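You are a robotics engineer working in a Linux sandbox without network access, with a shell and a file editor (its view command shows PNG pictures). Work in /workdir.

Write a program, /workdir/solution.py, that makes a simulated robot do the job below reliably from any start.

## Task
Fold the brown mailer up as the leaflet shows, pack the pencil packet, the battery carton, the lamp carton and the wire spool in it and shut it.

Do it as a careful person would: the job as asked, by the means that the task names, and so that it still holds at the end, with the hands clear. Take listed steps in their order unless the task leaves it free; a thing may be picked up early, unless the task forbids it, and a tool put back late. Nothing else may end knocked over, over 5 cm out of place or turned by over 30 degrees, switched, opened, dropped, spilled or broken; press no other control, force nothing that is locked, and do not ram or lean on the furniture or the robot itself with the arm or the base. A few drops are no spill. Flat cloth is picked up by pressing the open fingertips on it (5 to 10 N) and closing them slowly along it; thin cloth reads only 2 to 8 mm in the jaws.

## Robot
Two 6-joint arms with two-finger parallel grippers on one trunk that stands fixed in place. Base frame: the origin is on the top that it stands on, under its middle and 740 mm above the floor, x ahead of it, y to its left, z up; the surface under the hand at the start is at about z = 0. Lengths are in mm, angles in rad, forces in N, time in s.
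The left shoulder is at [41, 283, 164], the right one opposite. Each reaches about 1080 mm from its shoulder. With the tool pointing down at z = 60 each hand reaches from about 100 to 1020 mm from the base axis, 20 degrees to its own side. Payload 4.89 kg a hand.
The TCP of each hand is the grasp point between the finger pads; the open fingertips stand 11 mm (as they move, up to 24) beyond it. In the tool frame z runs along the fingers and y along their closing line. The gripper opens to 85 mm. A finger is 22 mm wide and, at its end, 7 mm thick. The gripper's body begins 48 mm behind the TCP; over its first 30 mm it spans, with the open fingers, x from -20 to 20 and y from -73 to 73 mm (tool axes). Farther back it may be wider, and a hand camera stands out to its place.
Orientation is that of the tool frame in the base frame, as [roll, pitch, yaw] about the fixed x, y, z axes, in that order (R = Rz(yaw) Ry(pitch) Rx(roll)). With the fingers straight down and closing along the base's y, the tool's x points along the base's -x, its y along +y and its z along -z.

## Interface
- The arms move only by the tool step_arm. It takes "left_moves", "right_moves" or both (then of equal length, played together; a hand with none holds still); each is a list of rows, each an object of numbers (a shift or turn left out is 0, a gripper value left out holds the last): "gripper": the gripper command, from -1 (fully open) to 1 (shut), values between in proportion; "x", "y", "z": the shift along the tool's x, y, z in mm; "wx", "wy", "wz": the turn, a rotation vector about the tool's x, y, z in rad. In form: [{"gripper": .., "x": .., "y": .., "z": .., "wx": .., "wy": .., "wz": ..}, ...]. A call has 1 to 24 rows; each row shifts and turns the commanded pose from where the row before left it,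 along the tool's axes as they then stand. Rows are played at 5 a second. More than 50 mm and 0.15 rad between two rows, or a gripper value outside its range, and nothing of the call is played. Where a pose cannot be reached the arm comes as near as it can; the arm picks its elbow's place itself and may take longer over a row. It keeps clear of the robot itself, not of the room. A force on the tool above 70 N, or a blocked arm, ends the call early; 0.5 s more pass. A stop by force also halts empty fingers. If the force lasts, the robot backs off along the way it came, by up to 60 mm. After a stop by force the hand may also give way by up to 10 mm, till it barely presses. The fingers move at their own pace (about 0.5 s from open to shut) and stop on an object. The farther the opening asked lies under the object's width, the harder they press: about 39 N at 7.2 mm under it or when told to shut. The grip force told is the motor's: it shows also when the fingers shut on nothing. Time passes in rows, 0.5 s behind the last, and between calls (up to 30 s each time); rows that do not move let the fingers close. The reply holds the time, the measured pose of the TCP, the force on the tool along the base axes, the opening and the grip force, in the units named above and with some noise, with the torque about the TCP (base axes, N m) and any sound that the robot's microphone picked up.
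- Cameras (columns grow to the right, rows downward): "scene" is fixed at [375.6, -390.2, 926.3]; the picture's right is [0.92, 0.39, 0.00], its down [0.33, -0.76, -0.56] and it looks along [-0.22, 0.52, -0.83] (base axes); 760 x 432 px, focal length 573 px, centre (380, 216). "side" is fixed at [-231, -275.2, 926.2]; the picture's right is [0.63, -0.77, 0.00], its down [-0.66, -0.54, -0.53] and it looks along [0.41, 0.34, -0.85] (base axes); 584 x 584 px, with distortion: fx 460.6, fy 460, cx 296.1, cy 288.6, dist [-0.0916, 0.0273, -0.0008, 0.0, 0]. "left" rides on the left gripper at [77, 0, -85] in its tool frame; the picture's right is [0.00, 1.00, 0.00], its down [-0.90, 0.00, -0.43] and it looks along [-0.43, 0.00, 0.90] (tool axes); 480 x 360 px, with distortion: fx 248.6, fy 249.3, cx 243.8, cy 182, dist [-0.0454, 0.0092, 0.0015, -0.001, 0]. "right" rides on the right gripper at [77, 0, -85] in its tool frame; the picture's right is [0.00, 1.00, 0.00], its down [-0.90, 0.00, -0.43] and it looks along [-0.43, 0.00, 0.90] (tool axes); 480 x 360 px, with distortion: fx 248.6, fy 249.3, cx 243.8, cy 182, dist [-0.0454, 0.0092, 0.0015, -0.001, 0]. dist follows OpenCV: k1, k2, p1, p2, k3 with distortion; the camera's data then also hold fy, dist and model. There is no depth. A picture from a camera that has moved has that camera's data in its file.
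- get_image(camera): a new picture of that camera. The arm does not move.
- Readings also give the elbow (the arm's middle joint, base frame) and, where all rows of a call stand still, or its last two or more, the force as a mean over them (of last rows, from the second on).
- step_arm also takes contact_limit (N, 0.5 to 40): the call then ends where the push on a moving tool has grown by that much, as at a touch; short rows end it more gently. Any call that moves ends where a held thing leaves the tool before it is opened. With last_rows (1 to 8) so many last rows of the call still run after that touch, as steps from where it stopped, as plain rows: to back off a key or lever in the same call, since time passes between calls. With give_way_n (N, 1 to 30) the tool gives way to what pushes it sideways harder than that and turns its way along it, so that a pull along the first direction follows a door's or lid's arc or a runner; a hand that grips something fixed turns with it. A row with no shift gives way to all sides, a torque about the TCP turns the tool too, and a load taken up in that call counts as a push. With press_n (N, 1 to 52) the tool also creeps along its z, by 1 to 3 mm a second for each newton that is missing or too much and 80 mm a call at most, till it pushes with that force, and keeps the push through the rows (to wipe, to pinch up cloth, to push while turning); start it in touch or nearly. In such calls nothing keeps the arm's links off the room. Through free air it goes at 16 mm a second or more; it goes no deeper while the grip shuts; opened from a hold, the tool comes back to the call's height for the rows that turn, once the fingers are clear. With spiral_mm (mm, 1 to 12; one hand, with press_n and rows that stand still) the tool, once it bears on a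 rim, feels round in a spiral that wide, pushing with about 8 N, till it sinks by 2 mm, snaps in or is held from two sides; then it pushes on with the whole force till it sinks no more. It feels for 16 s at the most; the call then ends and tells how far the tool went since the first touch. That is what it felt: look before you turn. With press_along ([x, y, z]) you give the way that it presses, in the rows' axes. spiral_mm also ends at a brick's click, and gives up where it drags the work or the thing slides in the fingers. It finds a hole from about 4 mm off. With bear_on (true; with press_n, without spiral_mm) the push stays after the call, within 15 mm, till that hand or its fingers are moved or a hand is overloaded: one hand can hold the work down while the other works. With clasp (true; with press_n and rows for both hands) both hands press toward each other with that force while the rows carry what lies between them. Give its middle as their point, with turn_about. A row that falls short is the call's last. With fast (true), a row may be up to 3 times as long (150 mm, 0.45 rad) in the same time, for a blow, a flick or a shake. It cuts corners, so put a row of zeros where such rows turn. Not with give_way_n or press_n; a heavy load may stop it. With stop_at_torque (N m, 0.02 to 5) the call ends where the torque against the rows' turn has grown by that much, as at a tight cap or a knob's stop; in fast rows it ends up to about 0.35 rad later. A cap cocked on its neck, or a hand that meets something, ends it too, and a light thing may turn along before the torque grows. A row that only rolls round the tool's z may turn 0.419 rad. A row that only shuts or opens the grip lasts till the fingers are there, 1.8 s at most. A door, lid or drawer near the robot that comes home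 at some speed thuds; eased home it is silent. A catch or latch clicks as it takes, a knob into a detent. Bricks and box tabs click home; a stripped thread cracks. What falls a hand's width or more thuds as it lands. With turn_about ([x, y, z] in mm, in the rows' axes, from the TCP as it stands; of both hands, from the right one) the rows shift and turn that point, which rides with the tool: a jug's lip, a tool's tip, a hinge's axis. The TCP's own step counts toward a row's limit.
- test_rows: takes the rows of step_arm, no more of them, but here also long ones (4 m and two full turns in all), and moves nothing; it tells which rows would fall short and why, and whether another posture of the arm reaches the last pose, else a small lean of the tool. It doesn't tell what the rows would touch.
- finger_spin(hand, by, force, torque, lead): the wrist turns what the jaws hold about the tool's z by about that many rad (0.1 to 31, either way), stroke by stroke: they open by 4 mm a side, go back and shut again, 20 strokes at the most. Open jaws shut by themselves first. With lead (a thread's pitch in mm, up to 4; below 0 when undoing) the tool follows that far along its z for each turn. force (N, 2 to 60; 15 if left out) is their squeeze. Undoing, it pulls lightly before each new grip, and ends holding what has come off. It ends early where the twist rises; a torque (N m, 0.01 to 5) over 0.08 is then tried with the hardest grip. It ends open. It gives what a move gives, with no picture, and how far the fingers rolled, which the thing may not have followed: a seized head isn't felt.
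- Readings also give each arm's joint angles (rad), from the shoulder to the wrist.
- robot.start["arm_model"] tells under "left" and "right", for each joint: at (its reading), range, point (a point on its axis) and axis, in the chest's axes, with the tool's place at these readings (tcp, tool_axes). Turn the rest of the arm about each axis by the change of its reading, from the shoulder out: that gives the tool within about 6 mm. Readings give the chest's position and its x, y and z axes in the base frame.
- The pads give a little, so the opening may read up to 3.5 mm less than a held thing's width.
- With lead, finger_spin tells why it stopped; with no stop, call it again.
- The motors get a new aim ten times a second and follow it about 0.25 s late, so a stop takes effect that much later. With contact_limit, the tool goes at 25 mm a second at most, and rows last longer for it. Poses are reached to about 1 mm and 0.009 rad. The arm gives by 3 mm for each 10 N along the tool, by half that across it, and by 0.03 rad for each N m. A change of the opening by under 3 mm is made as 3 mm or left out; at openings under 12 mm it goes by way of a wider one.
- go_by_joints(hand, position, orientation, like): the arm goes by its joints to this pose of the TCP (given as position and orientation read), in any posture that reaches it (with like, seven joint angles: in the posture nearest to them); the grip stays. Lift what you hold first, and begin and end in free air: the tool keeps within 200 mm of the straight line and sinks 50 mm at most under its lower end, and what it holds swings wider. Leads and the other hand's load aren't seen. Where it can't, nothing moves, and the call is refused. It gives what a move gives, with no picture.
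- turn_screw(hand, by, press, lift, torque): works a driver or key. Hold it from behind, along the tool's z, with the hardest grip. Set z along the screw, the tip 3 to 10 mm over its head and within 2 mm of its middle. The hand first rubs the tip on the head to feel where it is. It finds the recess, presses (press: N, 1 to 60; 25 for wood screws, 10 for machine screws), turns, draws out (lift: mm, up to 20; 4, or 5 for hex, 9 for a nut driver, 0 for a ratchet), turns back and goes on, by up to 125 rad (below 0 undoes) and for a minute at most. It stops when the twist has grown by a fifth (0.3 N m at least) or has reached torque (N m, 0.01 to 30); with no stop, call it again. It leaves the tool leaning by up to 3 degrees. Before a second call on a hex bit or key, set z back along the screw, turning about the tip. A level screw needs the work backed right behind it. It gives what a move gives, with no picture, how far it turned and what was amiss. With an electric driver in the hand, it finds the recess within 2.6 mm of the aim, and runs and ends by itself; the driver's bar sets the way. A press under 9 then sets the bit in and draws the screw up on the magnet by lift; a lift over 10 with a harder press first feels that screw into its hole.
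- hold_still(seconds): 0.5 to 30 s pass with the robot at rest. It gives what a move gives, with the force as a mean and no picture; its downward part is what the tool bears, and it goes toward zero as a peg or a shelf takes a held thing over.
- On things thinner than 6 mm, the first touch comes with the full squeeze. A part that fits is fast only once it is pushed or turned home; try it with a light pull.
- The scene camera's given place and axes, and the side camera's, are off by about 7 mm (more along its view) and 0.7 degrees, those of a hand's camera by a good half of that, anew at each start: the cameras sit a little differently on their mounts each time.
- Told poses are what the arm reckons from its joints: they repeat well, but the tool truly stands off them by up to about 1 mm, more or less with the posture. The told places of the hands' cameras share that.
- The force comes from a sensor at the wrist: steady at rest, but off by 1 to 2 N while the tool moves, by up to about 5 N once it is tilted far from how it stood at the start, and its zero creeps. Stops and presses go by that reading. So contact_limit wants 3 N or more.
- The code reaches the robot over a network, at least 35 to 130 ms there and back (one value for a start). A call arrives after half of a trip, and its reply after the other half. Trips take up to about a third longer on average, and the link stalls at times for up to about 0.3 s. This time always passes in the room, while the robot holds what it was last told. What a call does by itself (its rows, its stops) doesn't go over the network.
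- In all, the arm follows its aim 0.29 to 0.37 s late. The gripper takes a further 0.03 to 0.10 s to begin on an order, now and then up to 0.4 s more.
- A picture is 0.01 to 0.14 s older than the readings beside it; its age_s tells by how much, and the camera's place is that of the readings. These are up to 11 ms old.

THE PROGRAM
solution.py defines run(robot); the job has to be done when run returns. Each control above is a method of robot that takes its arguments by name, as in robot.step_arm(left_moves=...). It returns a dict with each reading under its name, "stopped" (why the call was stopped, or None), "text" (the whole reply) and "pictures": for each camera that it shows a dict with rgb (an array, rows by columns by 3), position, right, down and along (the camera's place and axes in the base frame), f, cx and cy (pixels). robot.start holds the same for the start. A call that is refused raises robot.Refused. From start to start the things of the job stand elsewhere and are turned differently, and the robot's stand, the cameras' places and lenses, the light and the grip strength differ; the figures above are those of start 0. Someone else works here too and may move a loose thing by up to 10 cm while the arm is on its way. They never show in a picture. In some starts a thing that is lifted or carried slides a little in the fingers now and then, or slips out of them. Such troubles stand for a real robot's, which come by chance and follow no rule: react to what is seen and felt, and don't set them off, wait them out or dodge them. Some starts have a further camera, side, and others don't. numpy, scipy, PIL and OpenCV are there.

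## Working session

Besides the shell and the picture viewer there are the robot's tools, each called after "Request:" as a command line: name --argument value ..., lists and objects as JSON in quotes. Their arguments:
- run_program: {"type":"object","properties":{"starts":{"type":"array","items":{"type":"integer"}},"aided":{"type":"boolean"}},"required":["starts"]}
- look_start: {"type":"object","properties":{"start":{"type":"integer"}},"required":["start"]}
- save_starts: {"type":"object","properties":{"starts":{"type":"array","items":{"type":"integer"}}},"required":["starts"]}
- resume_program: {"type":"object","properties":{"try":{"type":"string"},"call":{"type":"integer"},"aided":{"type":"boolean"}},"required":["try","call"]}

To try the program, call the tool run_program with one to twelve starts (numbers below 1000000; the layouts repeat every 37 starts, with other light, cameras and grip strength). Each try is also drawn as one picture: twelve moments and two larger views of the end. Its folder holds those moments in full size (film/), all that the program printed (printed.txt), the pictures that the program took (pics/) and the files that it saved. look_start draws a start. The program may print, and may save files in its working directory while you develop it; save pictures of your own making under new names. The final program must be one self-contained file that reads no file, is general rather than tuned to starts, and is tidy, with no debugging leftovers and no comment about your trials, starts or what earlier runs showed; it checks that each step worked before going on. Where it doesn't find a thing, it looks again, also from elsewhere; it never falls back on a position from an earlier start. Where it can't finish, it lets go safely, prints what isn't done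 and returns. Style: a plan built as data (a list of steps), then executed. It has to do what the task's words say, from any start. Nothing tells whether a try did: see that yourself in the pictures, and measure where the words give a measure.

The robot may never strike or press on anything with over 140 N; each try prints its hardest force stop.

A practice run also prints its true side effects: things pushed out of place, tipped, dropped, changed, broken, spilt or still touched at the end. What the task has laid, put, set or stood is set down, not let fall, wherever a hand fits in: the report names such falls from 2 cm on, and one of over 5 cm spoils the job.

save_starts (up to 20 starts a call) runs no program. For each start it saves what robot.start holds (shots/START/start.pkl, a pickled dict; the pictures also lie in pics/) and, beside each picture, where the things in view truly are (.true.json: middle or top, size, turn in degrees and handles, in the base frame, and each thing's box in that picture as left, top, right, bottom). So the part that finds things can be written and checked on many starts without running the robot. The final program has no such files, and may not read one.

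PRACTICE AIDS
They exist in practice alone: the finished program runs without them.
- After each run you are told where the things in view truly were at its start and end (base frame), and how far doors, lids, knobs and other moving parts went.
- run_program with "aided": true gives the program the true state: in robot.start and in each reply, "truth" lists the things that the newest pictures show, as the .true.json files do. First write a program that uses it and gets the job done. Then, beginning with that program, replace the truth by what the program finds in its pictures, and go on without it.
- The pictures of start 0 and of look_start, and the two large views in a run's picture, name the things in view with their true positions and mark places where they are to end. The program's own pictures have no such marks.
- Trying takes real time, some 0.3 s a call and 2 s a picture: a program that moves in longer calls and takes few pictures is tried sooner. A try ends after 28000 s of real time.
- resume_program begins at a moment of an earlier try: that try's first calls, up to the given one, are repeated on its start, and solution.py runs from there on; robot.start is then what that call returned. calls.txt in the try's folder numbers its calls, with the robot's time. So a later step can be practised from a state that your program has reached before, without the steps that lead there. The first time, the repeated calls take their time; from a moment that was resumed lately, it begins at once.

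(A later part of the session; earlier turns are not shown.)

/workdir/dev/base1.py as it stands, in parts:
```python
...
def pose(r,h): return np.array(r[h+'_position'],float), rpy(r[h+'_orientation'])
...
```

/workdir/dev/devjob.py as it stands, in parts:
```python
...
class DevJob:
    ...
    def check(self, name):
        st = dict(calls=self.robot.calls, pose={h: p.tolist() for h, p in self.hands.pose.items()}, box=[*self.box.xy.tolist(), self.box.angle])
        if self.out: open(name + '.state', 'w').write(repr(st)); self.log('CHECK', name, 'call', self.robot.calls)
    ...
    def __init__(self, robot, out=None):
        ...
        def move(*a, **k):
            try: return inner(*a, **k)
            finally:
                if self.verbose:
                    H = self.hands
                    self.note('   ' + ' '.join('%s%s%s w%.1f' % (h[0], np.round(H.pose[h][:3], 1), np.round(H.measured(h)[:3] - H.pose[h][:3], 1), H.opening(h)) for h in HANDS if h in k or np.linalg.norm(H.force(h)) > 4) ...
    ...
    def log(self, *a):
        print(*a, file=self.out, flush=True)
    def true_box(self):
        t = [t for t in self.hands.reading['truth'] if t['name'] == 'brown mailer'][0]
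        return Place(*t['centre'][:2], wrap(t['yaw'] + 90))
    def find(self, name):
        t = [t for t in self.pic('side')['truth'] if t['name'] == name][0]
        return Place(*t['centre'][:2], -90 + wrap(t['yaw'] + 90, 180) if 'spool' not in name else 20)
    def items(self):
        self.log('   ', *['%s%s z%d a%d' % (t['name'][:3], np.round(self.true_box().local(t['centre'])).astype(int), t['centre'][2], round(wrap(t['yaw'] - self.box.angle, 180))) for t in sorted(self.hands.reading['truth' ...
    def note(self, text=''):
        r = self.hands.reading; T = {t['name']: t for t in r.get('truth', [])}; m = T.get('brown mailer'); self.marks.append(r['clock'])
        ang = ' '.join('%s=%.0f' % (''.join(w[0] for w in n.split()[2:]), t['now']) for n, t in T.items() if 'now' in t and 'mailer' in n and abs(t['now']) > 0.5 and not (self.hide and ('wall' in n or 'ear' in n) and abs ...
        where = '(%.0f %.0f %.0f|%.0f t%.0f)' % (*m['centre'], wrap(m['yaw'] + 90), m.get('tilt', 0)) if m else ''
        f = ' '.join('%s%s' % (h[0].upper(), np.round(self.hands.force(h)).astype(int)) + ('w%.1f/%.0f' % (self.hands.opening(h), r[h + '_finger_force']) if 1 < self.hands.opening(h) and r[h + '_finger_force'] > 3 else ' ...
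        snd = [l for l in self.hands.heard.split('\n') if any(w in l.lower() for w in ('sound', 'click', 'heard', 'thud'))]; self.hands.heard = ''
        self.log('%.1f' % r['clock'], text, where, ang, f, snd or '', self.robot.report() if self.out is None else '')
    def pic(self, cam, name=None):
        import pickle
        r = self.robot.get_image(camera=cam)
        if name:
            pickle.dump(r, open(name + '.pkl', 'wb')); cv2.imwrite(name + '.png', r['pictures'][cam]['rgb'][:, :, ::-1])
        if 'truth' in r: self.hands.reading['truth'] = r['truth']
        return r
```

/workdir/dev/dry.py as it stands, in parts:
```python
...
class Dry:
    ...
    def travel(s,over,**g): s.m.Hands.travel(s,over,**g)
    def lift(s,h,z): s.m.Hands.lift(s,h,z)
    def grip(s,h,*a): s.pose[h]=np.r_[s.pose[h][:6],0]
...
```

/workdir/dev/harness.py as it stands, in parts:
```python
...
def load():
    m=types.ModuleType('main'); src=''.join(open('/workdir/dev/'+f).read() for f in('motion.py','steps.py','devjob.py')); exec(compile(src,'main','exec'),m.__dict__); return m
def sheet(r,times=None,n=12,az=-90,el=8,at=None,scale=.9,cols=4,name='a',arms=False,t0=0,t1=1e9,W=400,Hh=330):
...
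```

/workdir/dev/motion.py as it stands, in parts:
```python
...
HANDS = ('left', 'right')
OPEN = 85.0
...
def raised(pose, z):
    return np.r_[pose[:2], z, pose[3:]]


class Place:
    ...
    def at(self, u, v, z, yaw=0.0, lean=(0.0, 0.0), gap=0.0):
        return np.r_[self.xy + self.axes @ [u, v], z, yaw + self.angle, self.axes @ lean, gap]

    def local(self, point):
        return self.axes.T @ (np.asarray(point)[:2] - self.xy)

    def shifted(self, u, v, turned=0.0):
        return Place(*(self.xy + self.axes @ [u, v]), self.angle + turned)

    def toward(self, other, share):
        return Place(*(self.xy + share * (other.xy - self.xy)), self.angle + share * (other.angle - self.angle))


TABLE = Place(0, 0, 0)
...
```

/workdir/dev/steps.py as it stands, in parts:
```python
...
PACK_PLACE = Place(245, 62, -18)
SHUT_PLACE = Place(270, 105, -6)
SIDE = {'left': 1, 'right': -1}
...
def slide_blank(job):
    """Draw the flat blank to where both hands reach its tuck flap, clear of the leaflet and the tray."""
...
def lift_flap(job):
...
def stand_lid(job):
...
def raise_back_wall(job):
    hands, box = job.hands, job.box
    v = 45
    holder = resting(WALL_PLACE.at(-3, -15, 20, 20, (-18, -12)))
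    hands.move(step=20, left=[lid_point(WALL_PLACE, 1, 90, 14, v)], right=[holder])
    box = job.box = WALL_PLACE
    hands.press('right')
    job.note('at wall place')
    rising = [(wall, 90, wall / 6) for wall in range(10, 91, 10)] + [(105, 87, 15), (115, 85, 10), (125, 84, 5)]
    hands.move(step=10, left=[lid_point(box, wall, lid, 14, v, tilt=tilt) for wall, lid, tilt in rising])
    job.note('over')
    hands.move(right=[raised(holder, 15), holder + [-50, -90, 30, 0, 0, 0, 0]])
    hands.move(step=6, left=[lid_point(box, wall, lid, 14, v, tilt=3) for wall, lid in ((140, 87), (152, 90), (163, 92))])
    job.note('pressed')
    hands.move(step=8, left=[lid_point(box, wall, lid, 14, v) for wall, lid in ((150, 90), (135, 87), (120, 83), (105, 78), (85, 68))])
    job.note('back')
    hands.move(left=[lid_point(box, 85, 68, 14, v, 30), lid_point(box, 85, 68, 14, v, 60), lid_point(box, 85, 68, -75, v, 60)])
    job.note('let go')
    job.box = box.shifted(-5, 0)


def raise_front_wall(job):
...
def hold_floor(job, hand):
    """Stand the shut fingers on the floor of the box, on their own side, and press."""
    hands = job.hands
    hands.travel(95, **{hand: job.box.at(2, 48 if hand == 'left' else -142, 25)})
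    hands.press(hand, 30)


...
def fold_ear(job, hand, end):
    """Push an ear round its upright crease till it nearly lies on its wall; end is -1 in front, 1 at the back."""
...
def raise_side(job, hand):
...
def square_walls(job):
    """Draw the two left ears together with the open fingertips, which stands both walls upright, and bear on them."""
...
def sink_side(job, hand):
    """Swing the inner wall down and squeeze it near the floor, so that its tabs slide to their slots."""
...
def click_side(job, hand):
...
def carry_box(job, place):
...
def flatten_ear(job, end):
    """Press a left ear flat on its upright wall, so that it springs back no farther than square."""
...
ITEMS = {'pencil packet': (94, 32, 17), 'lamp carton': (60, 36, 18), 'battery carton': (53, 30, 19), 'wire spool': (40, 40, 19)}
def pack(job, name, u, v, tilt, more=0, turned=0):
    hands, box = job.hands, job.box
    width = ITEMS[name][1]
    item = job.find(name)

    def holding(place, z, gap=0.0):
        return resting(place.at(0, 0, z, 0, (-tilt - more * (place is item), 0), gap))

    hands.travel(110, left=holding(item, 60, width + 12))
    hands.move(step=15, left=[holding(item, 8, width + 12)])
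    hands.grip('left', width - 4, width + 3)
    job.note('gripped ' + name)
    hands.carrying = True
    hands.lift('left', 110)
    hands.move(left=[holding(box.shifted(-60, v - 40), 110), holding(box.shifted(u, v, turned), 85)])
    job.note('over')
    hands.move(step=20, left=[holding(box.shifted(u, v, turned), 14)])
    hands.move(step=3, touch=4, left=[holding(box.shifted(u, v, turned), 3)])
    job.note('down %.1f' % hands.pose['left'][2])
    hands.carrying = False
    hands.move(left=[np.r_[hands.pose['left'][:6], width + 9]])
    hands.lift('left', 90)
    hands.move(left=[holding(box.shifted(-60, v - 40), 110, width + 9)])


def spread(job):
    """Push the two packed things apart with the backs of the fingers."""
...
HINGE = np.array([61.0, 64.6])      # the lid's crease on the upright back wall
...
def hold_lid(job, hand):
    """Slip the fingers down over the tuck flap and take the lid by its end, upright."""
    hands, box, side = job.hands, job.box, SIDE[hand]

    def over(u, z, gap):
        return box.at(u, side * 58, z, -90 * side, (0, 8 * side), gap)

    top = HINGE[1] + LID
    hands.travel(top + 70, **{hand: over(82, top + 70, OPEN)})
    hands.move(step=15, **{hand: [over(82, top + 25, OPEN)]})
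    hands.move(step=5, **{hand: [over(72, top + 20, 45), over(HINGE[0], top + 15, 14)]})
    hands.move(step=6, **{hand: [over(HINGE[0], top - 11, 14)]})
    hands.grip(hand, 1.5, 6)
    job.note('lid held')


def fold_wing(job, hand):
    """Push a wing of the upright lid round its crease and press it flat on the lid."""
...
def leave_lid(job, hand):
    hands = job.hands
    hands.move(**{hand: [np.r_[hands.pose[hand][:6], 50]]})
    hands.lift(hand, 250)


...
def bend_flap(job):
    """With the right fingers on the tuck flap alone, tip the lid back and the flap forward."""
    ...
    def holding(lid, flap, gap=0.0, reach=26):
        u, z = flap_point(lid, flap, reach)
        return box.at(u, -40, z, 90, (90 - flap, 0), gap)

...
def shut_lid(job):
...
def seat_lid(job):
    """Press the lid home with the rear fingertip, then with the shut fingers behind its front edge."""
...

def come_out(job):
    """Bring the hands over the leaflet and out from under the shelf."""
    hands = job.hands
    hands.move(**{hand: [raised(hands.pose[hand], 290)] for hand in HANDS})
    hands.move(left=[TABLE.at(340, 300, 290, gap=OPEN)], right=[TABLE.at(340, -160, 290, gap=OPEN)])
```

```bash
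cd /workdir/dev; python3 - <<'E'
s=open('steps.py').read()
a=s.index("def come_out")
s=s[:a]+'''PARK = {'left': TABLE.at(400, 400, 288), 'right': TABLE.at(400, -120, 288)}
VIEWS = {'left': [TABLE.at(230, 200, 280, 0, (15, 0), OPEN), TABLE.at(230, 110, 260, -90, gap=OPEN), TABLE.at(250, 170, 250, -165, (-10, 0), OPEN)],
         'right': [TABLE.at(240, 130, 250, 170, (-10, 0), OPEN), TABLE.at(230, 190, 260, 90, gap=OPEN), TABLE.at(215, 150, 280, 0, (15, 0), OPEN)]}


def come_out(job):
    """Bring the hands over the leaflet and out from under the shelf."""
    hands = job.hands
    hands.move(**{hand: [raised(hands.pose[hand], 288)] for hand in HANDS})
    hands.move(left=[TABLE.at(400, 260, 288, gap=OPEN)], right=[np.r_[PARK['right'][:6], OPEN]])


def calibrate(job):
    hands = job.hands
    for hand in HANDS:
        for view in VIEWS[hand]:
            hands.move(**{hand: [view]})
            job.shot(hand, 'cal')
        if hand == 'left':
            hands.move(left=[TABLE.at(340, 260, 288, -60), PARK['left']])


def whole(job, first=0):
    hands = job.hands

    def front():
        hands.move(left=[job.box.at(60, 150, 250, -45)])
        job.look('right', 'back'); raise_front_wall(job); job.look('right', 'front')

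    def right_ears():
        hold_floor(job, 'left'); fold_ear(job, 'right', -1); fold_ear(job, 'right', 1); job.look('right', 'rears')

    def left_ears():
        hands.travel(120, left=job.box.at(0, 90, 120)); hold_floor(job, 'right'); job.look('left', 'rears'); fold_ear(job, 'left', -1); fold_ear(job, 'left', 1); job.look('left', 'ears')

    def right_side():
        hands.lift('right', 60); hold_floor(job, 'left'); job.look('right', 'ears'); raise_side(job, 'right'); square_walls(job); sink_side(job, 'right'); hands.lift('left', 100); click_side(job, 'right'); job.look('left', 'right')

    def carry():
        carry_box(job, PACK_PLACE); job.look('left', 'carried'); flatten_ear(job, -1); flatten_ear(job, 1); job.look('left', 'flat')

    def left_side():
        raise_side(job, 'left'); sink_side(job, 'left'); click_side(job, 'left'); job.look('left', 'tray')

    def ready():
        box = job.box
        hands.move(left=[TABLE.at(330, 330, 200, -45)])
        hands.move(step=3, right=[raised(hands.pose['right'], 32.5)])
        hands.move(step=15, right=[box.toward(SHUT_PLACE, s).at(0, -94.5, 32.5) for s in (.25, .5, .75, 1)])
        hands.move(right=[np.r_[hands.pose['right'][:6], 24]]); hands.lift('right', 90); box = job.box = SHUT_PLACE
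        hands.move(right=[box.at(0, -180, 130), TABLE.at(360, -130, 230, -60), TABLE.at(440, -50, 290, -60)])
        job.look('left', 'ready'); hands.move(left=[job.box.at(-80, 0, 130)])

    def packing():
        pack(job, 'pencil packet', 8, 31, 0); pack(job, 'battery carton', 24, -33, 9); spread(job); job.items()
        pack(job, 'lamp carton', 25, 7, 9); pack(job, 'wire spool', -20, -27, -14, -6, 8); job.look('left', 'packed'); job.items()
        hands.move(left=[job.box.at(0, 150, 250, -45)], right=[job.box.at(90, -170, 220, 0)])

    def wings():
        hold_lid(job, 'left'); fold_wing(job, 'right'); leave_lid(job, 'left'); hands.move(left=[job.box.at(60, 170, 250, 0)]); job.look('left', 'wing')
        hands.move(left=[job.box.at(70, 170, 200, 0)]); hold_lid(job, 'right'); fold_wing(job, 'left'); hands.move(left=[job.box.at(40, 170, 220, 0)]); job.look('left', 'wings'); job.items()

    def shut():
        bend_flap(job); shut_lid(job); seat_lid(job); box = job.box
        hands.move(right=[box.at(-42, -25, 80, 90)]); hands.move(step=3, right=[box.at(-42, -25, 60.5, 90)]); job.note('pressed'); hands.lift('right', 100)
        hands.lift('left', 100); hands.move(right=[box.at(60, -150, 150, 0)]); job.look('left', 'shut')

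    plan = [('start', lambda: (come_out(job), calibrate(job))), ('slide', lambda: slide_blank(job)), ('flap', lambda: lift_flap(job)), ('lid', lambda: stand_lid(job)), ('back', lambda: raise_back_wall(job)),
            ('front', front), ('rears', right_ears), ('ears', left_ears), ('right', right_side), ('carry', carry), ('left', left_side), ('ready', ready), ('packed', packing), ('wings', wings), ('shut', shut)]
    names = [n for n, _ in plan]
    for name, step in plan[names.index(first) + 1 if first else 0:]:
        step(); job.note('== ' + name); job.check(name)
'''
s=s.replace("""    hands.travel(110, left=holding(item, 60, width + 12))
""","""    hands.travel(110, left=holding(item, 60, width + 12))
    item = job.find(name)
    hands.move(left=[holding(item, 60, width + 12)])
""").replace("""    job.note('over')
    hands.move(step=20, left=[holding(box""","""    job.shot('left', 'held'); job.note('over')
    hands.move(step=20, left=[holding(box""").replace("""    hands.move(left=[holding(box.shifted(-60, v - 40), 110, width + 9)])
""","""    job.shot('left', 'laid')
    hands.move(left=[TABLE.at(150, -90, 150, -70, gap=OPEN)])
""")
s=s.replace("""    hands.grip(hand, 1.5, 6)
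    job.note('lid held')""","""    hands.grip(hand, 1.5, 6)
    hands.move(step=2, **{hand: [over(HINGE[0], top - 14, 0)]})
    job.note('lid held')""")
open('steps.py','w').write(s)
s=open('devjob.py').read()
s=s.replace("""        t = [t for t in self.pic('side')['truth'] if t['name'] == name][0]
""","""        if self.hands.pose['left'][1] > -60: self.hands.move(left=[TABLE.at(150, -90, 150, -70, gap=OPEN)])
        T = [t for t in self.shot('left', 'item')['truth'] if t['name'] == name] or [t for t in self.pic('side')['truth'] if t['name'] == name]
        t = T[0]
""")
s=s.replace("""    def items(self):""","""    def shot(self, hand, tag):
        r = self.pic(hand, '%03d_%s_%s' % (self.robot.calls, hand[0], tag) if self.out else None)
        if self.out: self.truth_of(r)
        return r
    def truth_of(self, r):
        if any(t['name'] == 'brown mailer' for t in r['truth']): self.box = self.true_box()
    def survey(self):
        self.hands.move(right=[VIEWS['right'][-1]]); self.shot('right', 'survey')
    def look(self, hand, tag):
        self.hands.travel(110, **{hand: self.box.at(-25, SIDE[hand] * 150, 170)})
        was = self.box; self.shot(hand, tag); self.note('look %s off %s %.0f' % (tag, np.round(was.local(self.box.xy)), self.box.angle - was.angle))
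    def items(self):""")
s=s.replace("""            try: return inner(*a, **k)
            finally:
""","""            before = {t['name']: t for t in self.hands.reading.get('truth', [])}
            try: return inner(*a, **k)
            finally:
                for t in self.hands.reading.get('truth', []):
                    b = before.get(t['name'])
                    if b and (t['name'] in ITEMS and not self.hands.carrying or t['name'] in ('brown mailer', 'goods tray', 'mailer leaflet')) and np.linalg.norm(np.subtract(t['centre'], b['centre'])) > 12 and min(self.hands.pose[h][2] for h in k if h in HANDS) > 34:
                        self.log('JUMP', self.robot.calls, t['name'], b['centre'], b['yaw'], t['centre'], t['yaw'], {h: self.hands.pose[h][:3].round() for h in k if h in HANDS})
""")
s=s.replace("""pickle.dump(r, open(name + '.pkl', 'wb')); cv2.imwrite(name + '.png', r['pictures'][cam]['rgb'][:, :, ::-1])""","""pickle.dump(dict(r, pose=dict(self.hands.pose), reading={k: v for k, v in self.hands.reading.items() if k not in ('pictures', 'truth')}, guess=self.box and (*self.box.xy, self.box.angle)), open(name + '.pkl', 'wb'))""")
open('devjob.py','w').write(s)
E
./mk <<'E'
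job.hide=True; whole(job)
E
```

```text
(no output)
```

Request:
run_program --starts '[0,1,4,19]' --aided true

```text
start 0: the program ran to its end; ended at 86 s after 49 calls; force stops 0; side effects: kit box back is still touched; picture: runs/061_start0/film.png
truly, at the start (base frame, mm): brown mailer middle [96.0, 219.0, 2.0], turned -126.0 degrees; pencil packet middle [222.0, -148.0, 13.0], turned -87.0 degrees; brown mailer inside top [99.0, 216.0, 3.0], turned -126.0 degrees; battery carton middle [160.0, -137.0, 14.0], turned -95.0 degrees; lamp carton middle [97.0, -159.0, 13.0], turned -84.0 degrees; wire spool middle [32.0, -142.0, 14.0], turned -90.0 degrees; mailer leaflet middle [535.0, 141.0, 133.0], turned -93.0 degrees; brown mailer left lid wing middle [307.0, 202.0, 2.0], turned to 0.0 degrees (shut 90.0, open 0.0); grey work board middle [555.0, 155.0, 700.0], turned -90.0 degrees; brown mailer tuck flap middle [311.0, 63.0, 2.0], turned to -0.0 degrees (shut 90.0, open 0.0); spindle cap middle [475.0, -131.0, 700.0], turned 90.0 degrees; locking disc middle [475.0, -73.0, 696.0], turned -90.0 degrees; brown mailer left back ear middle [240.0, 264.0, 2.0], turned to 0.0 degrees (shut 90.0, open 0.0); orange t-shirt middle [359.0, -441.0, 39.0], its own corners (two of the hem, then the upper outer ends) [[419.0, -417.0, 5.0], [368.0, -464.0, 5.0], [251.0, -431.0, 5.0], [334.0, -402.0, 5.0]], the middle of its top edge [343.0, -419.0, 80.0], 17% lying open; brown mailer lid middle [242.0, 113.0, 2.0], turned to -0.0 degrees (shut 90.0, open 0.0); rotor hub middle [475.0, -15.0, 701.0], turned -90.0 degrees
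truly, at the end (base frame, mm): brown mailer middle [117.0, 220.0, 2.0], turned -125.0 degrees; pencil packet middle [222.0, -148.0, 13.0], turned -87.0 degrees; brown mailer inside top [121.0, 217.0, 3.0], turned -125.0 degrees; battery carton middle [160.0, -137.0, 14.0], turned -95.0 degrees; lamp carton middle [97.0, -159.0, 13.0], turned -84.0 degrees; wire spool middle [32.0, -142.0, 14.0], turned -90.0 degrees; brown mailer back wall middle [192.0, 168.0, 2.0], turned to -0.0 degrees (shut 90.0, open 0.0); brown mailer right back ear middle [121.0, 69.0, 2.0], turned to 0.2 degrees (shut 90.0, open 0.0); brown mailer lid middle [264.0, 117.0, 2.0], turned to 0.0 degrees (shut 90.0, open 0.0); brown mailer right lid wing middle [202.0, 26.0, 2.0], turned to 0.2 degrees (shut 90.0, open 0.0); brown mailer left back ear middle [260.0, 268.0, 2.0], turned to 0.1 degrees (shut 90.0, open 0.0); brown mailer right outer wall middle [43.0, 113.0, 2.0], turned to 0.0 degrees (shut 90.0, open 0.0); brown mailer left lid wing middle [328.0, 207.0, 2.0], turned to 0.2 degrees (shut 90.0, open 0.0); brown mailer right wall top middle [23.0, 85.0, 2.0], turned to 0.0 degrees (shut 90.0, open 0.0); brown mailer tuck flap middle [334.0, 68.0, 4.0], turned to 5.7 degrees (shut 90.0, open 0.0); brown mailer left outer wall middle [192.0, 326.0, 2.0], turned to -0.0 degrees (shut 90.0, open 0.0)
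truly, parts that move: brown mailer left lid wing turns from 90 (shut) to 0 (open) degrees: 0 at the start, 0 to 0.2 on the way, 0.2 at the end; brown mailer tuck flap turns from 90 (shut) to 0 (open) degrees: -0 at the start, -0 to 23.1 on the way, 5.7 at the end; brown mailer left back ear turns from 90 (shut) to 0 (open) degrees: 0 at the start, 0 to 0.1 on the way, 0.1 at the end; brown mailer lid turns from 90 (shut) to 0 (open) degrees: -0 at the start, -0 to 0.1 on the way, 0 at the end; brown mailer left inner wall turns from 90 (shut) to 0 (open) degrees: 0 at the start, 0 to 0 on the way, 0 at the end; brown mailer left wall top turns from 90 (shut) to 0 (open) degrees: 0 at the start, 0 to 0 on the way, 0 at the end; brown mailer left outer wall turns from 90 (shut) to 0 (open) degrees: -0 at the start, -0 to -0 on the way, -0 at the end; brown mailer back wall turns from 90 (shut) to 0 (open) degrees: -0 at the start, -0 to -0 on the way, -0 at the end

start 1: the program ran to its end; ended at 234 s after 122 calls; force stops 0; side effects: kit box right side is still touched; picture: runs/061_start1/film.png
truly, at the start (base frame, mm): brown mailer middle [79.0, 240.0, 2.0], turned -80.0 degrees; pencil packet middle [220.0, -180.0, 13.0], turned -87.0 degrees; brown mailer inside top [83.0, 241.0, 3.0], turned -80.0 degrees; battery carton middle [158.0, -168.0, 14.0], turned -95.0 degrees; lamp carton middle [95.0, -191.0, 13.0], turned -84.0 degrees; wire spool middle [30.0, -173.0, 14.0], turned -90.0 degrees; mailer leaflet middle [534.0, 112.0, 133.0], turned -86.0 degrees; calculator middle [620.0, -475.0, 10.0], turned -102.0 degrees; orange t-shirt middle [359.0, -441.0, 39.0], its own corners (two of the hem, then the upper outer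 ends) [[419.0, -417.0, 5.0], [368.0, -464.0, 5.0], [251.0, -431.0, 5.0], [334.0, -402.0, 5.0]], the middle of its top edge [343.0, -419.0, 80.0], 17% lying open; brown mailer tuck flap middle [339.0, 288.0, 2.0], turned to -0.0 degrees (shut 90.0, open 0.0); shirt tub middle [340.0, -455.0, 35.0], turned 0.0 degrees
truly, at the end (base frame, mm): brown mailer middle [259.0, 198.0, 2.0], turned -103.0 degrees; pencil packet middle [220.0, -180.0, 13.0], turned -87.0 degrees; brown mailer inside top [263.0, 197.0, 3.0], turned -103.0 degrees; battery carton middle [158.0, -168.0, 14.0], turned -95.0 degrees; lamp carton middle [95.0, -191.0, 13.0], turned -84.0 degrees; wire spool middle [30.0, -173.0, 14.0], turned -90.0 degrees; brown mailer right outer wall middle [229.0, 71.0, 1.0], turned to -0.1 degrees (shut 90.0, open 0.0); brown mailer right wall top middle [221.0, 37.0, 1.0], turned to 1.0 degrees (shut 90.0, open 0.0); brown mailer left front ear middle [213.0, 332.0, 28.0], turned to -14.5 degrees (shut 90.0, open 0.0); brown mailer right back ear middle [282.0, 92.0, 40.0], turned to 84.1 degrees (shut 90.0, open 0.0); brown mailer right inner wall middle [213.0, 4.0, 2.0], turned to -0.0 degrees (shut 90.0, open 0.0); brown mailer right front ear middle [193.0, 111.0, 39.0], turned to 80.1 degrees (shut 90.0, open 0.0); brown mailer left outer wall middle [289.0, 324.0, 2.0], turned to -0.0 degrees (shut 90.0, open 0.0); brown mailer left wall top middle [297.0, 358.0, 2.0], turned to 0.0 degrees (shut 90.0, open 0.0); brown mailer front wall middle [191.0, 214.0, 31.0], turned to 70.3 degrees (shut 90.0, open 0.0); brown mailer left inner wall middle [305.0, 391.0, 2.0], turned to 0.0 degrees (shut 90.0, open 0.0)
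truly, parts that move: brown mailer tuck flap turns from 90 (shut) to 0 (open) degrees: -0 at the start, -3.3 to 98.4 on the way, 12.5 at the end; brown mailer lid turns from 90 (shut) to 0 (open) degrees: -0 at the start, -56.5 to 88.9 on the way, -13.5 at the end; brown mailer right lid wing turns from 90 (shut) to 0 (open) degrees: 0 at the start, -0.1 to 0.5 on the way, 0.4 at the end; brown mailer left lid wing turns from 90 (shut) to 0 (open) degrees: 0 at the start, 0 to 0.2 on the way, 0.2 at the end; brown mailer back wall turns from 90 (shut) to 0 (open) degrees: -0 at the start, -0.1 to 146 on the way, 66.6 at the end; brown mailer right back ear turns from 90 (shut) to 0 (open) degrees: 0 at the start, -16.7 to 164.6 on the way, 84.1 at the end; brown mailer left back ear turns from 90 (shut) to 0 (open) degrees: 0 at the start, -7.9 to 0.2 on the way, -7.9 at the end; brown mailer right outer wall turns from 90 (shut) to 0 (open) degrees: -0 at the start, -0.1 to 0.2 on the way, -0.1 at the end

start 4: the program ran to its end; ended at 142 s after 70 calls; force stops 0; side effects: none; picture: runs/061_start4/film.png
truly, at the start (base frame, mm): brown mailer middle [49.0, 176.0, 2.0], turned -128.0 degrees; pencil packet middle [215.0, -165.0, 13.0], turned -87.0 degrees; brown mailer inside top [52.0, 174.0, 3.0], turned -128.0 degrees; battery carton middle [153.0, -153.0, 14.0], turned -95.0 degrees; lamp carton middle [90.0, -175.0, 13.0], turned -84.0 degrees; wire spool middle [25.0, -157.0, 14.0], turned -90.0 degrees; mailer leaflet middle [619.0, 70.0, 133.0], turned -91.0 degrees; orange t-shirt middle [359.0, -441.0, 39.0], its own corners (two of the hem, then the upper outer ends) [[419.0, -417.0, 5.0], [368.0, -464.0, 5.0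], [251.0, -431.0, 5.0], [334.0, -402.0, 5.0]], the middle of its top edge [343.0, -419.0, 80.0], 17% lying open; calculator middle [620.0, -475.0, 10.0], turned -102.0 degrees; shirt tub middle [340.0, -455.0, 35.0], turned 0.0 degrees; grey work board middle [555.0, 155.0, 700.0], turned -90.0 degrees; tower base middle [555.0, 155.0, 708.0], turned -90.0 degrees; small generator middle [475.0, 43.0, 723.0], turned 90.0 degrees; brown mailer left lid wing middle [259.0, 151.0, 2.0], turned to 0.0 degrees (shut 90.0, open 0.0); rotor hub middle [475.0, -15.0, 701.0], turned -90.0 degrees; brown mailer tuck flap middle [257.0, 12.0, 2.0], turned to -0.0 degrees (shut 90.0, open 0.0)
truly, at the end (base frame, mm): brown mailer middle [200.0, 218.0, 2.0], turned -104.0 degrees; pencil packet middle [215.0, -165.0, 13.0], turned -87.0 degrees; brown mailer inside top [204.0, 217.0, 3.0], turned -104.0 degrees; battery carton middle [153.0, -153.0, 14.0], turned -95.0 degrees; lamp carton middle [90.0, -175.0, 13.0], turned -84.0 degrees; wire spool middle [25.0, -157.0, 14.0], turned -90.0 degrees; brown mailer right front ear middle [85.0, 122.0, 2.0], turned to 0.1 degrees (shut 90.0, open 0.0); brown mailer right outer wall middle [169.0, 92.0, 2.0], turned to -0.0 degrees (shut 90.0, open 0.0); brown mailer front wall middle [113.0, 240.0, 2.0], turned to 0.8 degrees (shut 90.0, open 0.0); brown mailer right wall top middle [161.0, 58.0, 2.0], turned to 0.0 degrees (shut 90.0, open 0.0); brown mailer right inner wall middle [153.0, 25.0, 2.0], turned to 0.0 degrees (shut 90.0, open 0.0); brown mailer tuck flap middle [383.0, 173.0, 140.0], turned to 3.2 degrees (shut 90.0, open 0.0); brown mailer left lid wing middle [371.0, 290.0, 65.0], turned to 0.3 degrees (shut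 90.0, open 0.0); brown mailer right back ear middle [257.0, 79.0, 8.0], turned to 0.2 degrees (shut 90.0, open 0.0); brown mailer back wall middle [288.0, 197.0, 8.0], turned to 11.9 degrees (shut 90.0, open 0.0); brown mailer left front ear middle [143.0, 357.0, 2.0], turned to 0.2 degrees (shut 90.0, open 0.0)
truly, parts that move: brown mailer left lid wing turns from 90 (shut) to 0 (open) degrees: 0 at the start, 0 to 0.3 on the way, 0.3 at the end; brown mailer tuck flap turns from 90 (shut) to 0 (open) degrees: -0 at the start, -21.2 to 100.9 on the way, 3.2 at the end; brown mailer left back ear turns from 90 (shut) to 0 (open) degrees: 0 at the start, 0 to 0.2 on the way, 0.2 at the end; brown mailer left inner wall turns from 90 (shut) to 0 (open) degrees: 0 at the start, 0 to 0 on the way, 0 at the end; brown mailer left wall top turns from 90 (shut) to 0 (open) degrees: 0 at the start, 0 to 0 on the way, 0 at the end; brown mailer left outer wall turns from 90 (shut) to 0 (open) degrees: -0 at the start, -0 to -0 on the way, 0 at the end; brown mailer lid turns from 90 (shut) to 0 (open) degrees: -0 at the start, -0 to 88.4 on the way, 49.1 at the end; brown mailer back wall turns from 90 (shut) to 0 (open) degrees: -0 at the start, -0 to 25.8 on the way, 11.9 at the end

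start 19: the program ran to its end; ended at 270 s after 143 calls; force stops 1, the hardest at 80 N; side effects: kit box is still touched; picture: runs/061_start19/film.png
truly, at the start (base frame, mm): brown mailer middle [119.0, 160.0, 2.0], turned -73.0 degrees; pencil packet middle [215.0, -165.0, 13.0], turned -87.0 degrees; brown mailer inside top [123.0, 161.0, 3.0], turned -73.0 degrees; battery carton middle [153.0, -153.0, 14.0], turned -95.0 degrees; lamp carton middle [90.0, -175.0, 13.0], turned -84.0 degrees; wire spool middle [25.0, -157.0, 14.0], turned -90.0 degrees; mailer leaflet middle [579.0, 161.0, 133.0], turned -95.0 degrees; orange t-shirt middle [359.0, -441.0, 39.0], its own corners (two of the hem, then the upper outer ends) [[419.0, -417.0, 5.0], [368.0, -464.0, 5.0], [251.0, -431.0, 5.0], [334.0, -402.0, 5.0]], the middle of its top edge [343.0, -419.0, 80.0], 17% lying open; calculator middle [620.0, -475.0, 10.0], turned -102.0 degrees; shirt tub middle [340.0, -455.0, 35.0], turned 0.0 degrees; brown mailer tuck flap middle [372.0, 237.0, 2.0], turned to -0.0 degrees (shut 90.0, open 0.0); brown mailer right lid wing middle [324.0, 107.0, 2.0], turned to 0.0 degrees (shut 90.0, open 0.0); grey work board middle [555.0, 155.0, 700.0], turned -90.0 degrees; brown mailer lid middle [291.0, 212.0, 2.0], turned to -0.0 degrees (shut 90.0, open 0.0)
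truly, at the end (base frame, mm): brown mailer middle [260.0, 203.0, 2.0], turned -104.0 degrees; pencil packet middle [215.0, -165.0, 13.0], turned -87.0 degrees; brown mailer inside top [263.0, 202.0, 3.0], turned -104.0 degrees; battery carton middle [153.0, -153.0, 14.0], turned -95.0 degrees; lamp carton middle [90.0, -175.0, 13.0], turned -84.0 degrees; wire spool middle [25.0, -157.0, 14.0], turned -90.0 degrees; brown mailer right inner wall middle [214.0, 14.0, 19.0], turned to 32.2 degrees (shut 90.0, open 0.0); brown mailer left front ear middle [239.0, 309.0, 39.0], turned to 82.4 degrees (shut 90.0, open 0.0); brown mailer left back ear middle [328.0, 288.0, 39.0], turned to 80.1 degrees (shut 90.0, open 0.0); brown mailer front wall middle [192.0, 219.0, 31.0], turned to 69.5 degrees (shut 90.0, open 0.0); brown mailer back wall middle [328.0, 186.0, 31.0], turned to 67.8 degrees (shut 90.0, open 0.0); brown mailer right wall top middle [221.0, 42.0, 2.0], turned to 1.0 degrees (shut 90.0, open 0.0); brown mailer left outer wall middle [290.0, 329.0, 2.0], turned to 0.0 degrees (shut 90.0, open 0.0); brown mailer right outer wall middle [229.0, 76.0, 2.0], turned to 0.0 degrees (shut 90.0, open 0.0); brown mailer left wall top middle [298.0, 363.0, 2.0], turned to -0.0 degrees (shut 90.0, open 0.0); brown mailer right front ear middle [192.0, 117.0, 39.0], turned to 80.2 degrees (shut 90.0, open 0.0)
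truly, parts that move: brown mailer tuck flap turns from 90 (shut) to 0 (open) degrees: -0 at the start, -2.6 to 98 on the way, 11 at the end; brown mailer right lid wing turns from 90 (shut) to 0 (open) degrees: 0 at the start, 0 to 0.5 on the way, 0.4 at the end; brown mailer lid turns from 90 (shut) to 0 (open) degrees: -0 at the start, -56.8 to 89.2 on the way, -13.5 at the end; brown mailer left lid wing turns from 90 (shut) to 0 (open) degrees: 0 at the start, 0 to 0.2 on the way, 0.2 at the end; brown mailer back wall turns from 90 (shut) to 0 (open) degrees: -0 at the start, -0.1 to 146.4 on the way, 67.8 at the end; brown mailer left back ear turns from 90 (shut) to 0 (open) degrees: 0 at the start, -8.5 to 157.7 on the way, 80.1 at the end; brown mailer right inner wall turns from 90 (shut) to 0 (open) degrees: 0 at the start, 0 to 67.2 on the way, 32.2 at the end; brown mailer right back ear turns from 90 (shut) to 0 (open) degrees: 0 at the start, -17.5 to 161.6 on the way, 82.5 at the end
```

```bash
cd /workdir; for d in $(ls -d runs/* | tail -4); do echo $d; grep -E "^TROUBLE|JUMP|==|trouble" $d/log.txt | tail -4 | cut -c1-400; done
```

```text
runs/061_start0
40.9 == slide (118 220 2|-35 t0)  L[0 0 0] R[ 0  1 -1]  
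65.2 == flap (117 220 2|-35 t0) tf=7 L[0 0 0] R[ 0  0 19]  
TROUBLE the left fingers shut to 0 mm ["left joints allow a turn about the tool's z of: [1.571, -4.538]"]
86.1 trouble (117 220 2|-35 t0) tf=6 L[0 0 1] R[ 0 -2 12]  
runs/061_start1
185.8 == front (262 197 2|-13 t0) bw=73 fw=76 lbe=-8 l=-14 lfe=-15 rbe=-8 L[ 5  0 38] R[0 0 0]  
222.5 == rears (260 197 2|-13 t0) bw=67 fw=70 lbe=-8 lfe=-14 l=-14 rfe=80 L[ 0 -1 27] R[0 0 0]  
TROUBLE the left hand fell short of its pose ["left hand out of reach, approached as far as the arm can: row 7 (row 7: the arm would meet the robot's body; short by 18.0 mm and 0.0 rad)", "left joints allow a turn about the tool's z of: [2.618, 0.0]"]
233.9 trouble (259 198 2|-13 t0) rwt=1 lfe=-14 rfe=80 fw=70 L[-2  0  0] R[ 0 -2 28]  
runs/061_start19
202.3 == rears (259 198 2|-14 t0) bw=67 fw=71 lbe=-8 lfe=-16 l=-14 rbe=83 L[ 0  1 31] R[ 0 -1  0]  
239.2 == ears (258 198 2|-14 t0) rwt=1 rbe=83 rfe=80 bw=68 fw=70 lfe=82 L[0 0 0] R[ 0  1 28]  
TROUBLE stopped in row 2 (right hand): the force on the tool passed its limit at 80 N (the readings are from after the stop); the commanded pose is now the measured one ["right joints allow a turn about the tool's z of: [3.491, -2.443]", 'stops so far: 1, the hardest at 80 N', 'stopped in row 2 (right hand): the force on the tool passed its limit at 80 N (the readings are from after the stop); the
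270.0 trouble (260 203 2|-14 t0) riw=32 lfe=82 lbe=80 fw=70 bw=68 rwt=1 rfe=80 L[-1  0  0] R[ 2 -1  1]  
runs/061_start4
JUMP 66 brown mailer [201.0, 218.0, 14.0] -104.0 [200.0, 218.0, 2.0] -104.0 {'left': array([409., 203., 240.])}
132.4 == back (200 218 2|-14 t0) rlw=-1 tf=3 bw=12 l=49 fw=1 L[1 1 0] R[-1  1  1]  
TROUBLE the right hand fell short of its pose ['right hand out of reach, approached as far as the arm can: row 18 (row 18: the arm would meet the other arm; short by 2.0 mm and 0.087 rad)', "right joints allow a turn about the tool's z of: [0.0, 0.0]"]
141.6 trouble (200 218 2|-14 t0) fw=1 tf=3 bw=12 L[ 0 -1  0] R[0 0 0]  
```

```bash
cd /workdir; for s in 0 4; do echo == $s; grep -v CHECK runs/061_start$s/log.txt | cut -c1-200; done; echo == 19;  grep -v CHECK runs/061_start19/log.txt | cut -c1-170 | tail -32; echo == 1; grep -v CHECK runs/061_start1/log.txt | cut -c1-170 | head -24
```

```text
== 0
31.2 == start (96 219 2|-36 t0)  L[0 0 0] R[0 1 0]  
38.8 dragged [26.  3.] (118 220 2|-35 t0)  L[0 0 0] R[0 0 0]  
40.9 == slide (118 220 2|-35 t0)  L[0 0 0] R[ 0  1 -1]  
57.4 bite 1.6 shift 1.5 (117 220 2|-35 t0) tf=1 L[ 7 -5  0] R[ 0  0 19]  
59.2 rubbed (117 220 2|-35 t0) tf=23 L[ 7 -5 -1] R[ 0  0 19]  
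61.1 rubbed (117 220 2|-35 t0) tf=7 L[0 0 0] R[ 0  0 19]  
61.1 flap lifted (117 220 2|-35 t0) tf=7 L[0 0 0] R[ 0  0 19]  
63.5 flap pushed (117 220 2|-35 t0) tf=7 L[0 0 0] R[ 0  0 19]  
65.2 == flap (117 220 2|-35 t0) tf=7 L[0 0 0] R[ 0  0 19]  
71.3 flap gripped 0.0 (117 220 2|-35 t0) tf=6 L[0 0 0] R[ 0  0 19]  
76.2 placed (117 220 2|-35 t0) tf=6 L[0 0 0] R[ 1 -1  1]  
81.8 lid up (117 220 2|-35 t0) tf=6 L[0 0 0] R[ 0 -2 12]  
84.0 slid down (117 220 2|-35 t0) tf=6 L[0 0 0] R[ 0 -2 12]  
85.1 first (117 220 2|-35 t0) tf=6 L[0 0 0] R[ 0 -2 13]  
TROUBLE the left fingers shut to 0 mm ["left joints allow a turn about the tool's z of: [1.571, -4.538]"]
86.1 trouble (117 220 2|-35 t0) tf=6 L[0 0 1] R[ 0 -2 12]  
== 4
31.6 == start (49 176 2|-38 t0)  L[ 0 -1  0] R[1 0 0]  
40.4 dragged [79. 47.] (113 207 2|-34 t0)  L[ 0 -1  0] R[0 0 0]  
42.5 == slide (113 207 2|-34 t0)  L[ 0 -1  0] R[ 0  0 -1]  
61.1 bite 3.4 shift 2.5 (113 207 2|-34 t0) tf=1 L[ 7 -5  0] R[-2  0 21]  
62.9 rubbed (112 207 2|-34 t0) tf=23 L[ 8 -4 -1] R[-4  2 20]  
64.8 rubbed (112 207 2|-34 t0) tf=51 L[ 8 -4  5] R[-3  2 20]  
64.8 flap lifted (112 207 2|-34 t0) tf=51 L[ 8 -4  5] R[-3  2 20]  
67.2 flap pushed (111 207 2|-33 t0) tf=101 L[ 2 -4  0] R[-5  4 20]  
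68.9 == flap (111 207 2|-33 t0) tf=49 L[0 0 0] R[-5  3 20]  
75.0 flap gripped 3.2 (113 207 2|-34 t0) tf=89 L[-4  4  3]w3.2/17 R[-1  3 20]  
79.9 placed (115 201 2|-12 t0) tf=89 l=1 L[0 0 0]w2.8/16 R[0 0 0]  
85.6 lid up (114 201 2|-11 t0) tf=2 l=88 L[4 2 1]w3.2/17 R[-2 -2 13]  
88.6 slid down (113 201 2|-11 t0) tf=15 l=86 L[2 0 2] R[-2 -1 12]  
94.4 first (113 201 2|-11 t0) tf=6 l=88 L[ 2 -1  3]w4.4/4 R[-2 -1 12]  
110.3 lid gripped 12.4 (113 201 2|-11 t0) tf=15 l=86 L[1 0 0] R[-2 -1 12]  
111.2 == lid (70 200 2|-7 t0) tf=24 l=62 bw=2 L[0 0 0] R[-1  0  0]  
117.1 at wall place (206 216 2|-14 t0) tf=34 bw=2 l=54 L[0 0 0]w2.8/8 R[-2 -1 20]  
122.0 over (207 216 2|-14 t0) tf=-21 bw=26 l=75 L[3 2 0]w3.2/7 R[-1  0 20]  
JUMP 63 brown mailer [207.0, 216.0, 2.0] -104.0 [157.0, 228.0, 6.0] -104.0 {'right': array([209.,  88.,  55.])}
JUMP 64 brown mailer [157.0, 228.0, 6.0] -104.0 [110.0, 237.0, 12.0] -103.0 {'left': array([272., 237., 120.])}
126.3 pressed (110 237 12|-13 t10) rlw=-4 tf=19 l=71 bw=10 L[ 5 -1 11]w3.2/7 R[-2  1  0]  
JUMP 65 brown mailer [110.0, 237.0, 12.0] -103.0 [201.0, 218.0, 14.0] -104.0 {'left': array([376., 211., 158.])}
130.7 back (201 218 14|-14 t6) tf=2 l=48 rlw=-1 bw=12 L[ 1  0 -1]w2.8/8 R[-1  1  1]  
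JUMP 66 brown mailer [201.0, 218.0, 14.0] -104.0 [200.0, 218.0, 2.0] -104.0 {'left': array([409., 203., 240.])}
132.4 let go (200 218 2|-14 t0) rlw=-1 tf=3 bw=12 l=49 fw=1 L[1 1 0] R[-1  1  1]  
132.4 == back (200 218 2|-14 t0) rlw=-1 tf=3 bw=12 l=49 fw=1 L[1 1 0] R[-1  1  1]  
137.2 look back off [-65.   9.] 0 (200 218 2|-14 t0) rlw=-1 tf=3 l=49 bw=12 L[ 0 -1  0] R[0 1 0]  
TROUBLE the right hand fell short of its pose ['right hand out of reach, approached as far as the arm can: row 18 (row 18: the arm would meet the other arm; short by 2.0 mm and 0.087 rad)', "right joi
141.6 trouble (200 218 2|-14 t0) fw=1 tf=3 bw=12 L[ 0 -1  0] R[0 0 0]  
== 19
121.5 look back off [-1.  5.] 0 (261 198 2|-14 t0) tf=11 rbe=-8 l=-14 bw=74 L[0 0 0] R[0 0 0]  
135.6 held (261 198 2|-14 t0) bw=74 lbe=-8 l=-14 rbe=-8 L[ 7 -3 35] R[ 0 -1  0]  
143.5 bite 2.7 shift 1.2 (261 198 2|-14 t0) bw=74 lbe=-8 l=-14 rbe=-8 L[ 6 -3 35] R[-11   4   0]  
145.3 rubbed (261 198 2|-14 t0) bw=74 fw=22 lbe=-8 l=-14 rbe=-8 L[ 7 -3 35] R[-12   4   0]  
147.3 rubbed (261 198 2|-14 t0) bw=74 fw=53 lbe=-8 l=-14 rbe=-8 L[ 7 -3 35] R[-11   0   8]  
150.7 wall pushed (261 198 2|-14 t0) rfe=-27 fw=148 bw=74 rbe=-8 lfe=-27 lbe=-8 l=-14 L[ 7 -3 35] R[-8 -2 25]  
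156.7 wall left (261 198 2|-14 t0) bw=74 fw=76 rfe=-16 lbe=-8 l=-14 lfe=-16 rbe=-8 L[ 6 -3 35] R[0 0 0]  
163.8 look front off [1. 0.] 0 (261 198 2|-14 t0) bw=74 fw=76 lbe=-8 l=-14 lfe=-16 rbe=-8 L[ 6 -3 36] R[0 0 1]  
163.8 == front (261 198 2|-14 t0) bw=74 fw=76 lbe=-8 l=-14 lfe=-16 rbe=-8 L[ 6 -3 36] R[0 0 1]  
182.7 ear pushed (259 198 2|-14 t0) rfe=158 fw=73 bw=73 lbe=-8 lfe=-16 rbe=-8 L[ 1  2 31] R[ 2 -2  1]  
186.1 ear left (259 198 2|-14 t0) bw=73 fw=71 lbe=-8 lfe=-16 rfe=80 l=-14 L[ 0  1 31] R[1 0 0]  
196.7 ear pushed (259 198 2|-14 t0) rbe=162 bw=69 fw=71 rfe=80 lbe=-8 lfe=-16 L[ 0  1 31] R[ 0 -1  2]  
200.1 ear left (259 198 2|-14 t0) bw=67 fw=71 lbe=-8 lfe=-16 rbe=83 rfe=80 L[ 0  1 31] R[1 0 1]  
202.3 look rears off [-2. -0.] 0 (259 198 2|-14 t0) bw=67 fw=71 lbe=-8 lfe=-16 l=-14 rbe=83 L[ 0  1 31] R[ 0 -1  0]  
202.3 == rears (259 198 2|-14 t0) bw=67 fw=71 lbe=-8 lfe=-16 l=-14 rbe=83 L[ 0  1 31] R[ 0 -1  0]  
212.5 look rears off [-1. -0.] 0 (258 198 2|-14 t0) rwt=1 rbe=83 rfe=80 bw=67 fw=71 lfe=-16 L[0 0 0] R[-1  2 28]  
218.8 ear pushed (258 198 2|-14 t0) lfe=162 rwt=1 rfe=80 rbe=83 fw=72 bw=67 L[1 1 1] R[-1  2 28]  
222.0 ear left (258 198 2|-14 t0) rwt=1 rbe=83 rfe=80 lfe=82 lbe=-8 L[0 0 0] R[-1  2 28]  
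233.6 ear pushed (258 198 2|-14 t0) lbe=158 rwt=1 rbe=83 rfe=80 bw=72 lfe=82 L[0 1 1] R[-1  1 28]  
237.0 ear left (258 198 2|-14 t0) rwt=1 rbe=83 rfe=80 lbe=80 lfe=82 L[0 0 0] R[-1  1 28]  
239.2 look ears off [0. 0.] 0 (258 198 2|-14 t0) rwt=1 rbe=83 rfe=80 bw=68 fw=70 lfe=82 L[0 0 0] R[ 0  1 28]  
239.2 == ears (258 198 2|-14 t0) rwt=1 rbe=83 rfe=80 bw=68 fw=70 lfe=82 L[0 0 0] R[ 0  1 28]  
248.3 look ears off [ 0. -1.] 0 (258 197 2|-14 t0) lfe=82 lbe=80 fw=70 bw=68 l=-14 rbe=82 L[-3 -1 29] R[1 0 0]  
261.7 bite 5.0 shift 0.5 (258 198 2|-14 t0) lfe=82 lbe=80 fw=70 bw=68 rfe=80 L[-2 -1 29] R[ 0 -9  1]  
263.5 rubbed (258 198 2|-14 t0) riw=11 lfe=82 lbe=80 rwt=11 fw=70 bw=68 rfe=80 L[-2  0 29] R[ -3 -10   2]  
265.1 rubbed (258 198 2|-14 t0) riw=29 lfe=82 lbe=80 fw=70 bw=68 rwt=13 rfe=80 L[-2  0 28] R[ -3 -12   7]  
265.1 side lifted 0.5 (258 198 2|-14 t0) riw=29 lfe=82 lbe=80 fw=70 bw=68 rwt=13 rfe=80 L[-2  0 28] R[ -3 -12   7]  
266.5 (0, 52, 58, 12, 0, 90) (258 198 2|-14 t0) riw=34 lfe=82 lbe=80 fw=70 bw=68 rwt=12 row=1 rfe=80 L[-2  0 29] R[ 0 -3  1]  
267.7 (0, 58, 48, 22, 0, 90) (258 198 2|-14 t0) riw=57 lfe=82 lbe=80 fw=70 bw=68 rwt=1 rfe=80 L[-2  0 29] R[ -3 -15  22]  
268.9 (0, 64, 36, 28, 0, 90) (258 198 2|-14 t0) riw=67 lfe=82 lbe=80 fw=70 rwt=-2 bw=68 rfe=80 L[-2  0 29] R[ -9 -26  54]  
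TROUBLE stopped in row 2 (right hand): the force on the tool passed its limit at 80 N (the readings are from after the stop); the commanded pose is now the measured one [
270.0 trouble (260 203 2|-14 t0) riw=32 lfe=82 lbe=80 fw=70 bw=68 rwt=1 rfe=80 L[-1  0  0] R[ 2 -1  1]  
== 1
31.9 == start (79 240 2|10 t0)  L[0 0 0] R[1 0 0]  
39.9 dragged [-13. -46.] (78 217 2|4 t0)  L[0 0 0] R[0 0 0]  
49.6 dragged [-13. -19.] (71 208 2|0 t0)  L[0 0 0] R[ 0  0 -1]  
51.8 == slide (71 208 2|0 t0)  L[0 0 0] R[1 0 0]  
68.7 bite 2.9 shift 3.0 (71 208 2|0 t0) tf=1 L[9 0 0] R[-3 -1 19]  
70.5 rubbed (71 208 2|0 t0) tf=23 L[10  1 -1] R[-4 -1 19]  
72.5 rubbed (71 208 2|0 t0) tf=52 L[8 2 5] R[-4 -1 19]  
72.5 flap lifted (71 208 2|0 t0) tf=52 L[8 2 5] R[-4 -1 19]  
74.8 flap pushed (68 204 2|2 t0) tf=98 L[ 4 -1  1] R[-8  2 19]  
76.6 == flap (68 204 2|2 t0) tf=48 L[ 0  0 -1] R[-8  2 19]  
82.7 flap gripped 3.2 (72 209 2|1 t0) tf=89 L[-6 -2  4]w3.2/38 R[-1  4 18]  
87.8 placed (115 203 2|-12 t0) tf=89 L[0 1 1]w2.7/38 R[-1  0  0]  
94.5 lid up (115 203 2|-11 t0) tf=2 l=89 L[4 2 2]w3.2/39 R[-2  0 14]  
97.5 slid down (114 203 2|-11 t0) tf=14 l=87 L[ 1 -1  2] R[-2  0 13]  
103.2 first (114 203 2|-11 t0) tf=3 l=89 L[ 2 -1  3]w3.2/11 R[-3  0 14]  
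113.5 lid gripped 3.2 (114 203 2|-11 t0) tf=2 l=89 L[ 1 -3  0]w3.2/39 R[-3  0 14]  
114.4 == lid (114 203 2|-11 t0) tf=2 l=88 bw=1 L[3 0 3]w3.2/39 R[-3  1 -2]  
120.3 at wall place (262 196 2|-14 t0) tf=3 l=86 bw=1 L[-1 -1  1]w3.2/39 R[-1 -1 18]  
125.2 over (262 197 2|-13 t0) tf=-3 bw=122 l=-40 L[ 2 -4  5]w3.2/40 R[-2 -1 18]  
129.6 pressed (257 199 2|-14 t0) l=-56 rbe=-17 bw=146 L[-1 -2 44]w2.7/39 R[-1  1  0]  
133.9 back (262 197 2|-14 t0) tf=1 l=-13 rbe=-8 L[0 1 0]w2.7/39 R[-1  1  0]  
135.7 let go (262 197 2|-14 t0) tf=12 rbe=-8 l=-14 bw=74 L[-1  1  0] R[-1  1  0]  
135.7 == back (262 197 2|-14 t0) tf=12 rbe=-8 l=-14 bw=74 L[-1  1  0] R[-1  1  0]  
140.4 look back off [-0.  4.] 0 (262 197 2|-14 t0) tf=12 rbe=-8 l=-14 bw=74 L[0 0 0] R[0 0 0]  
```

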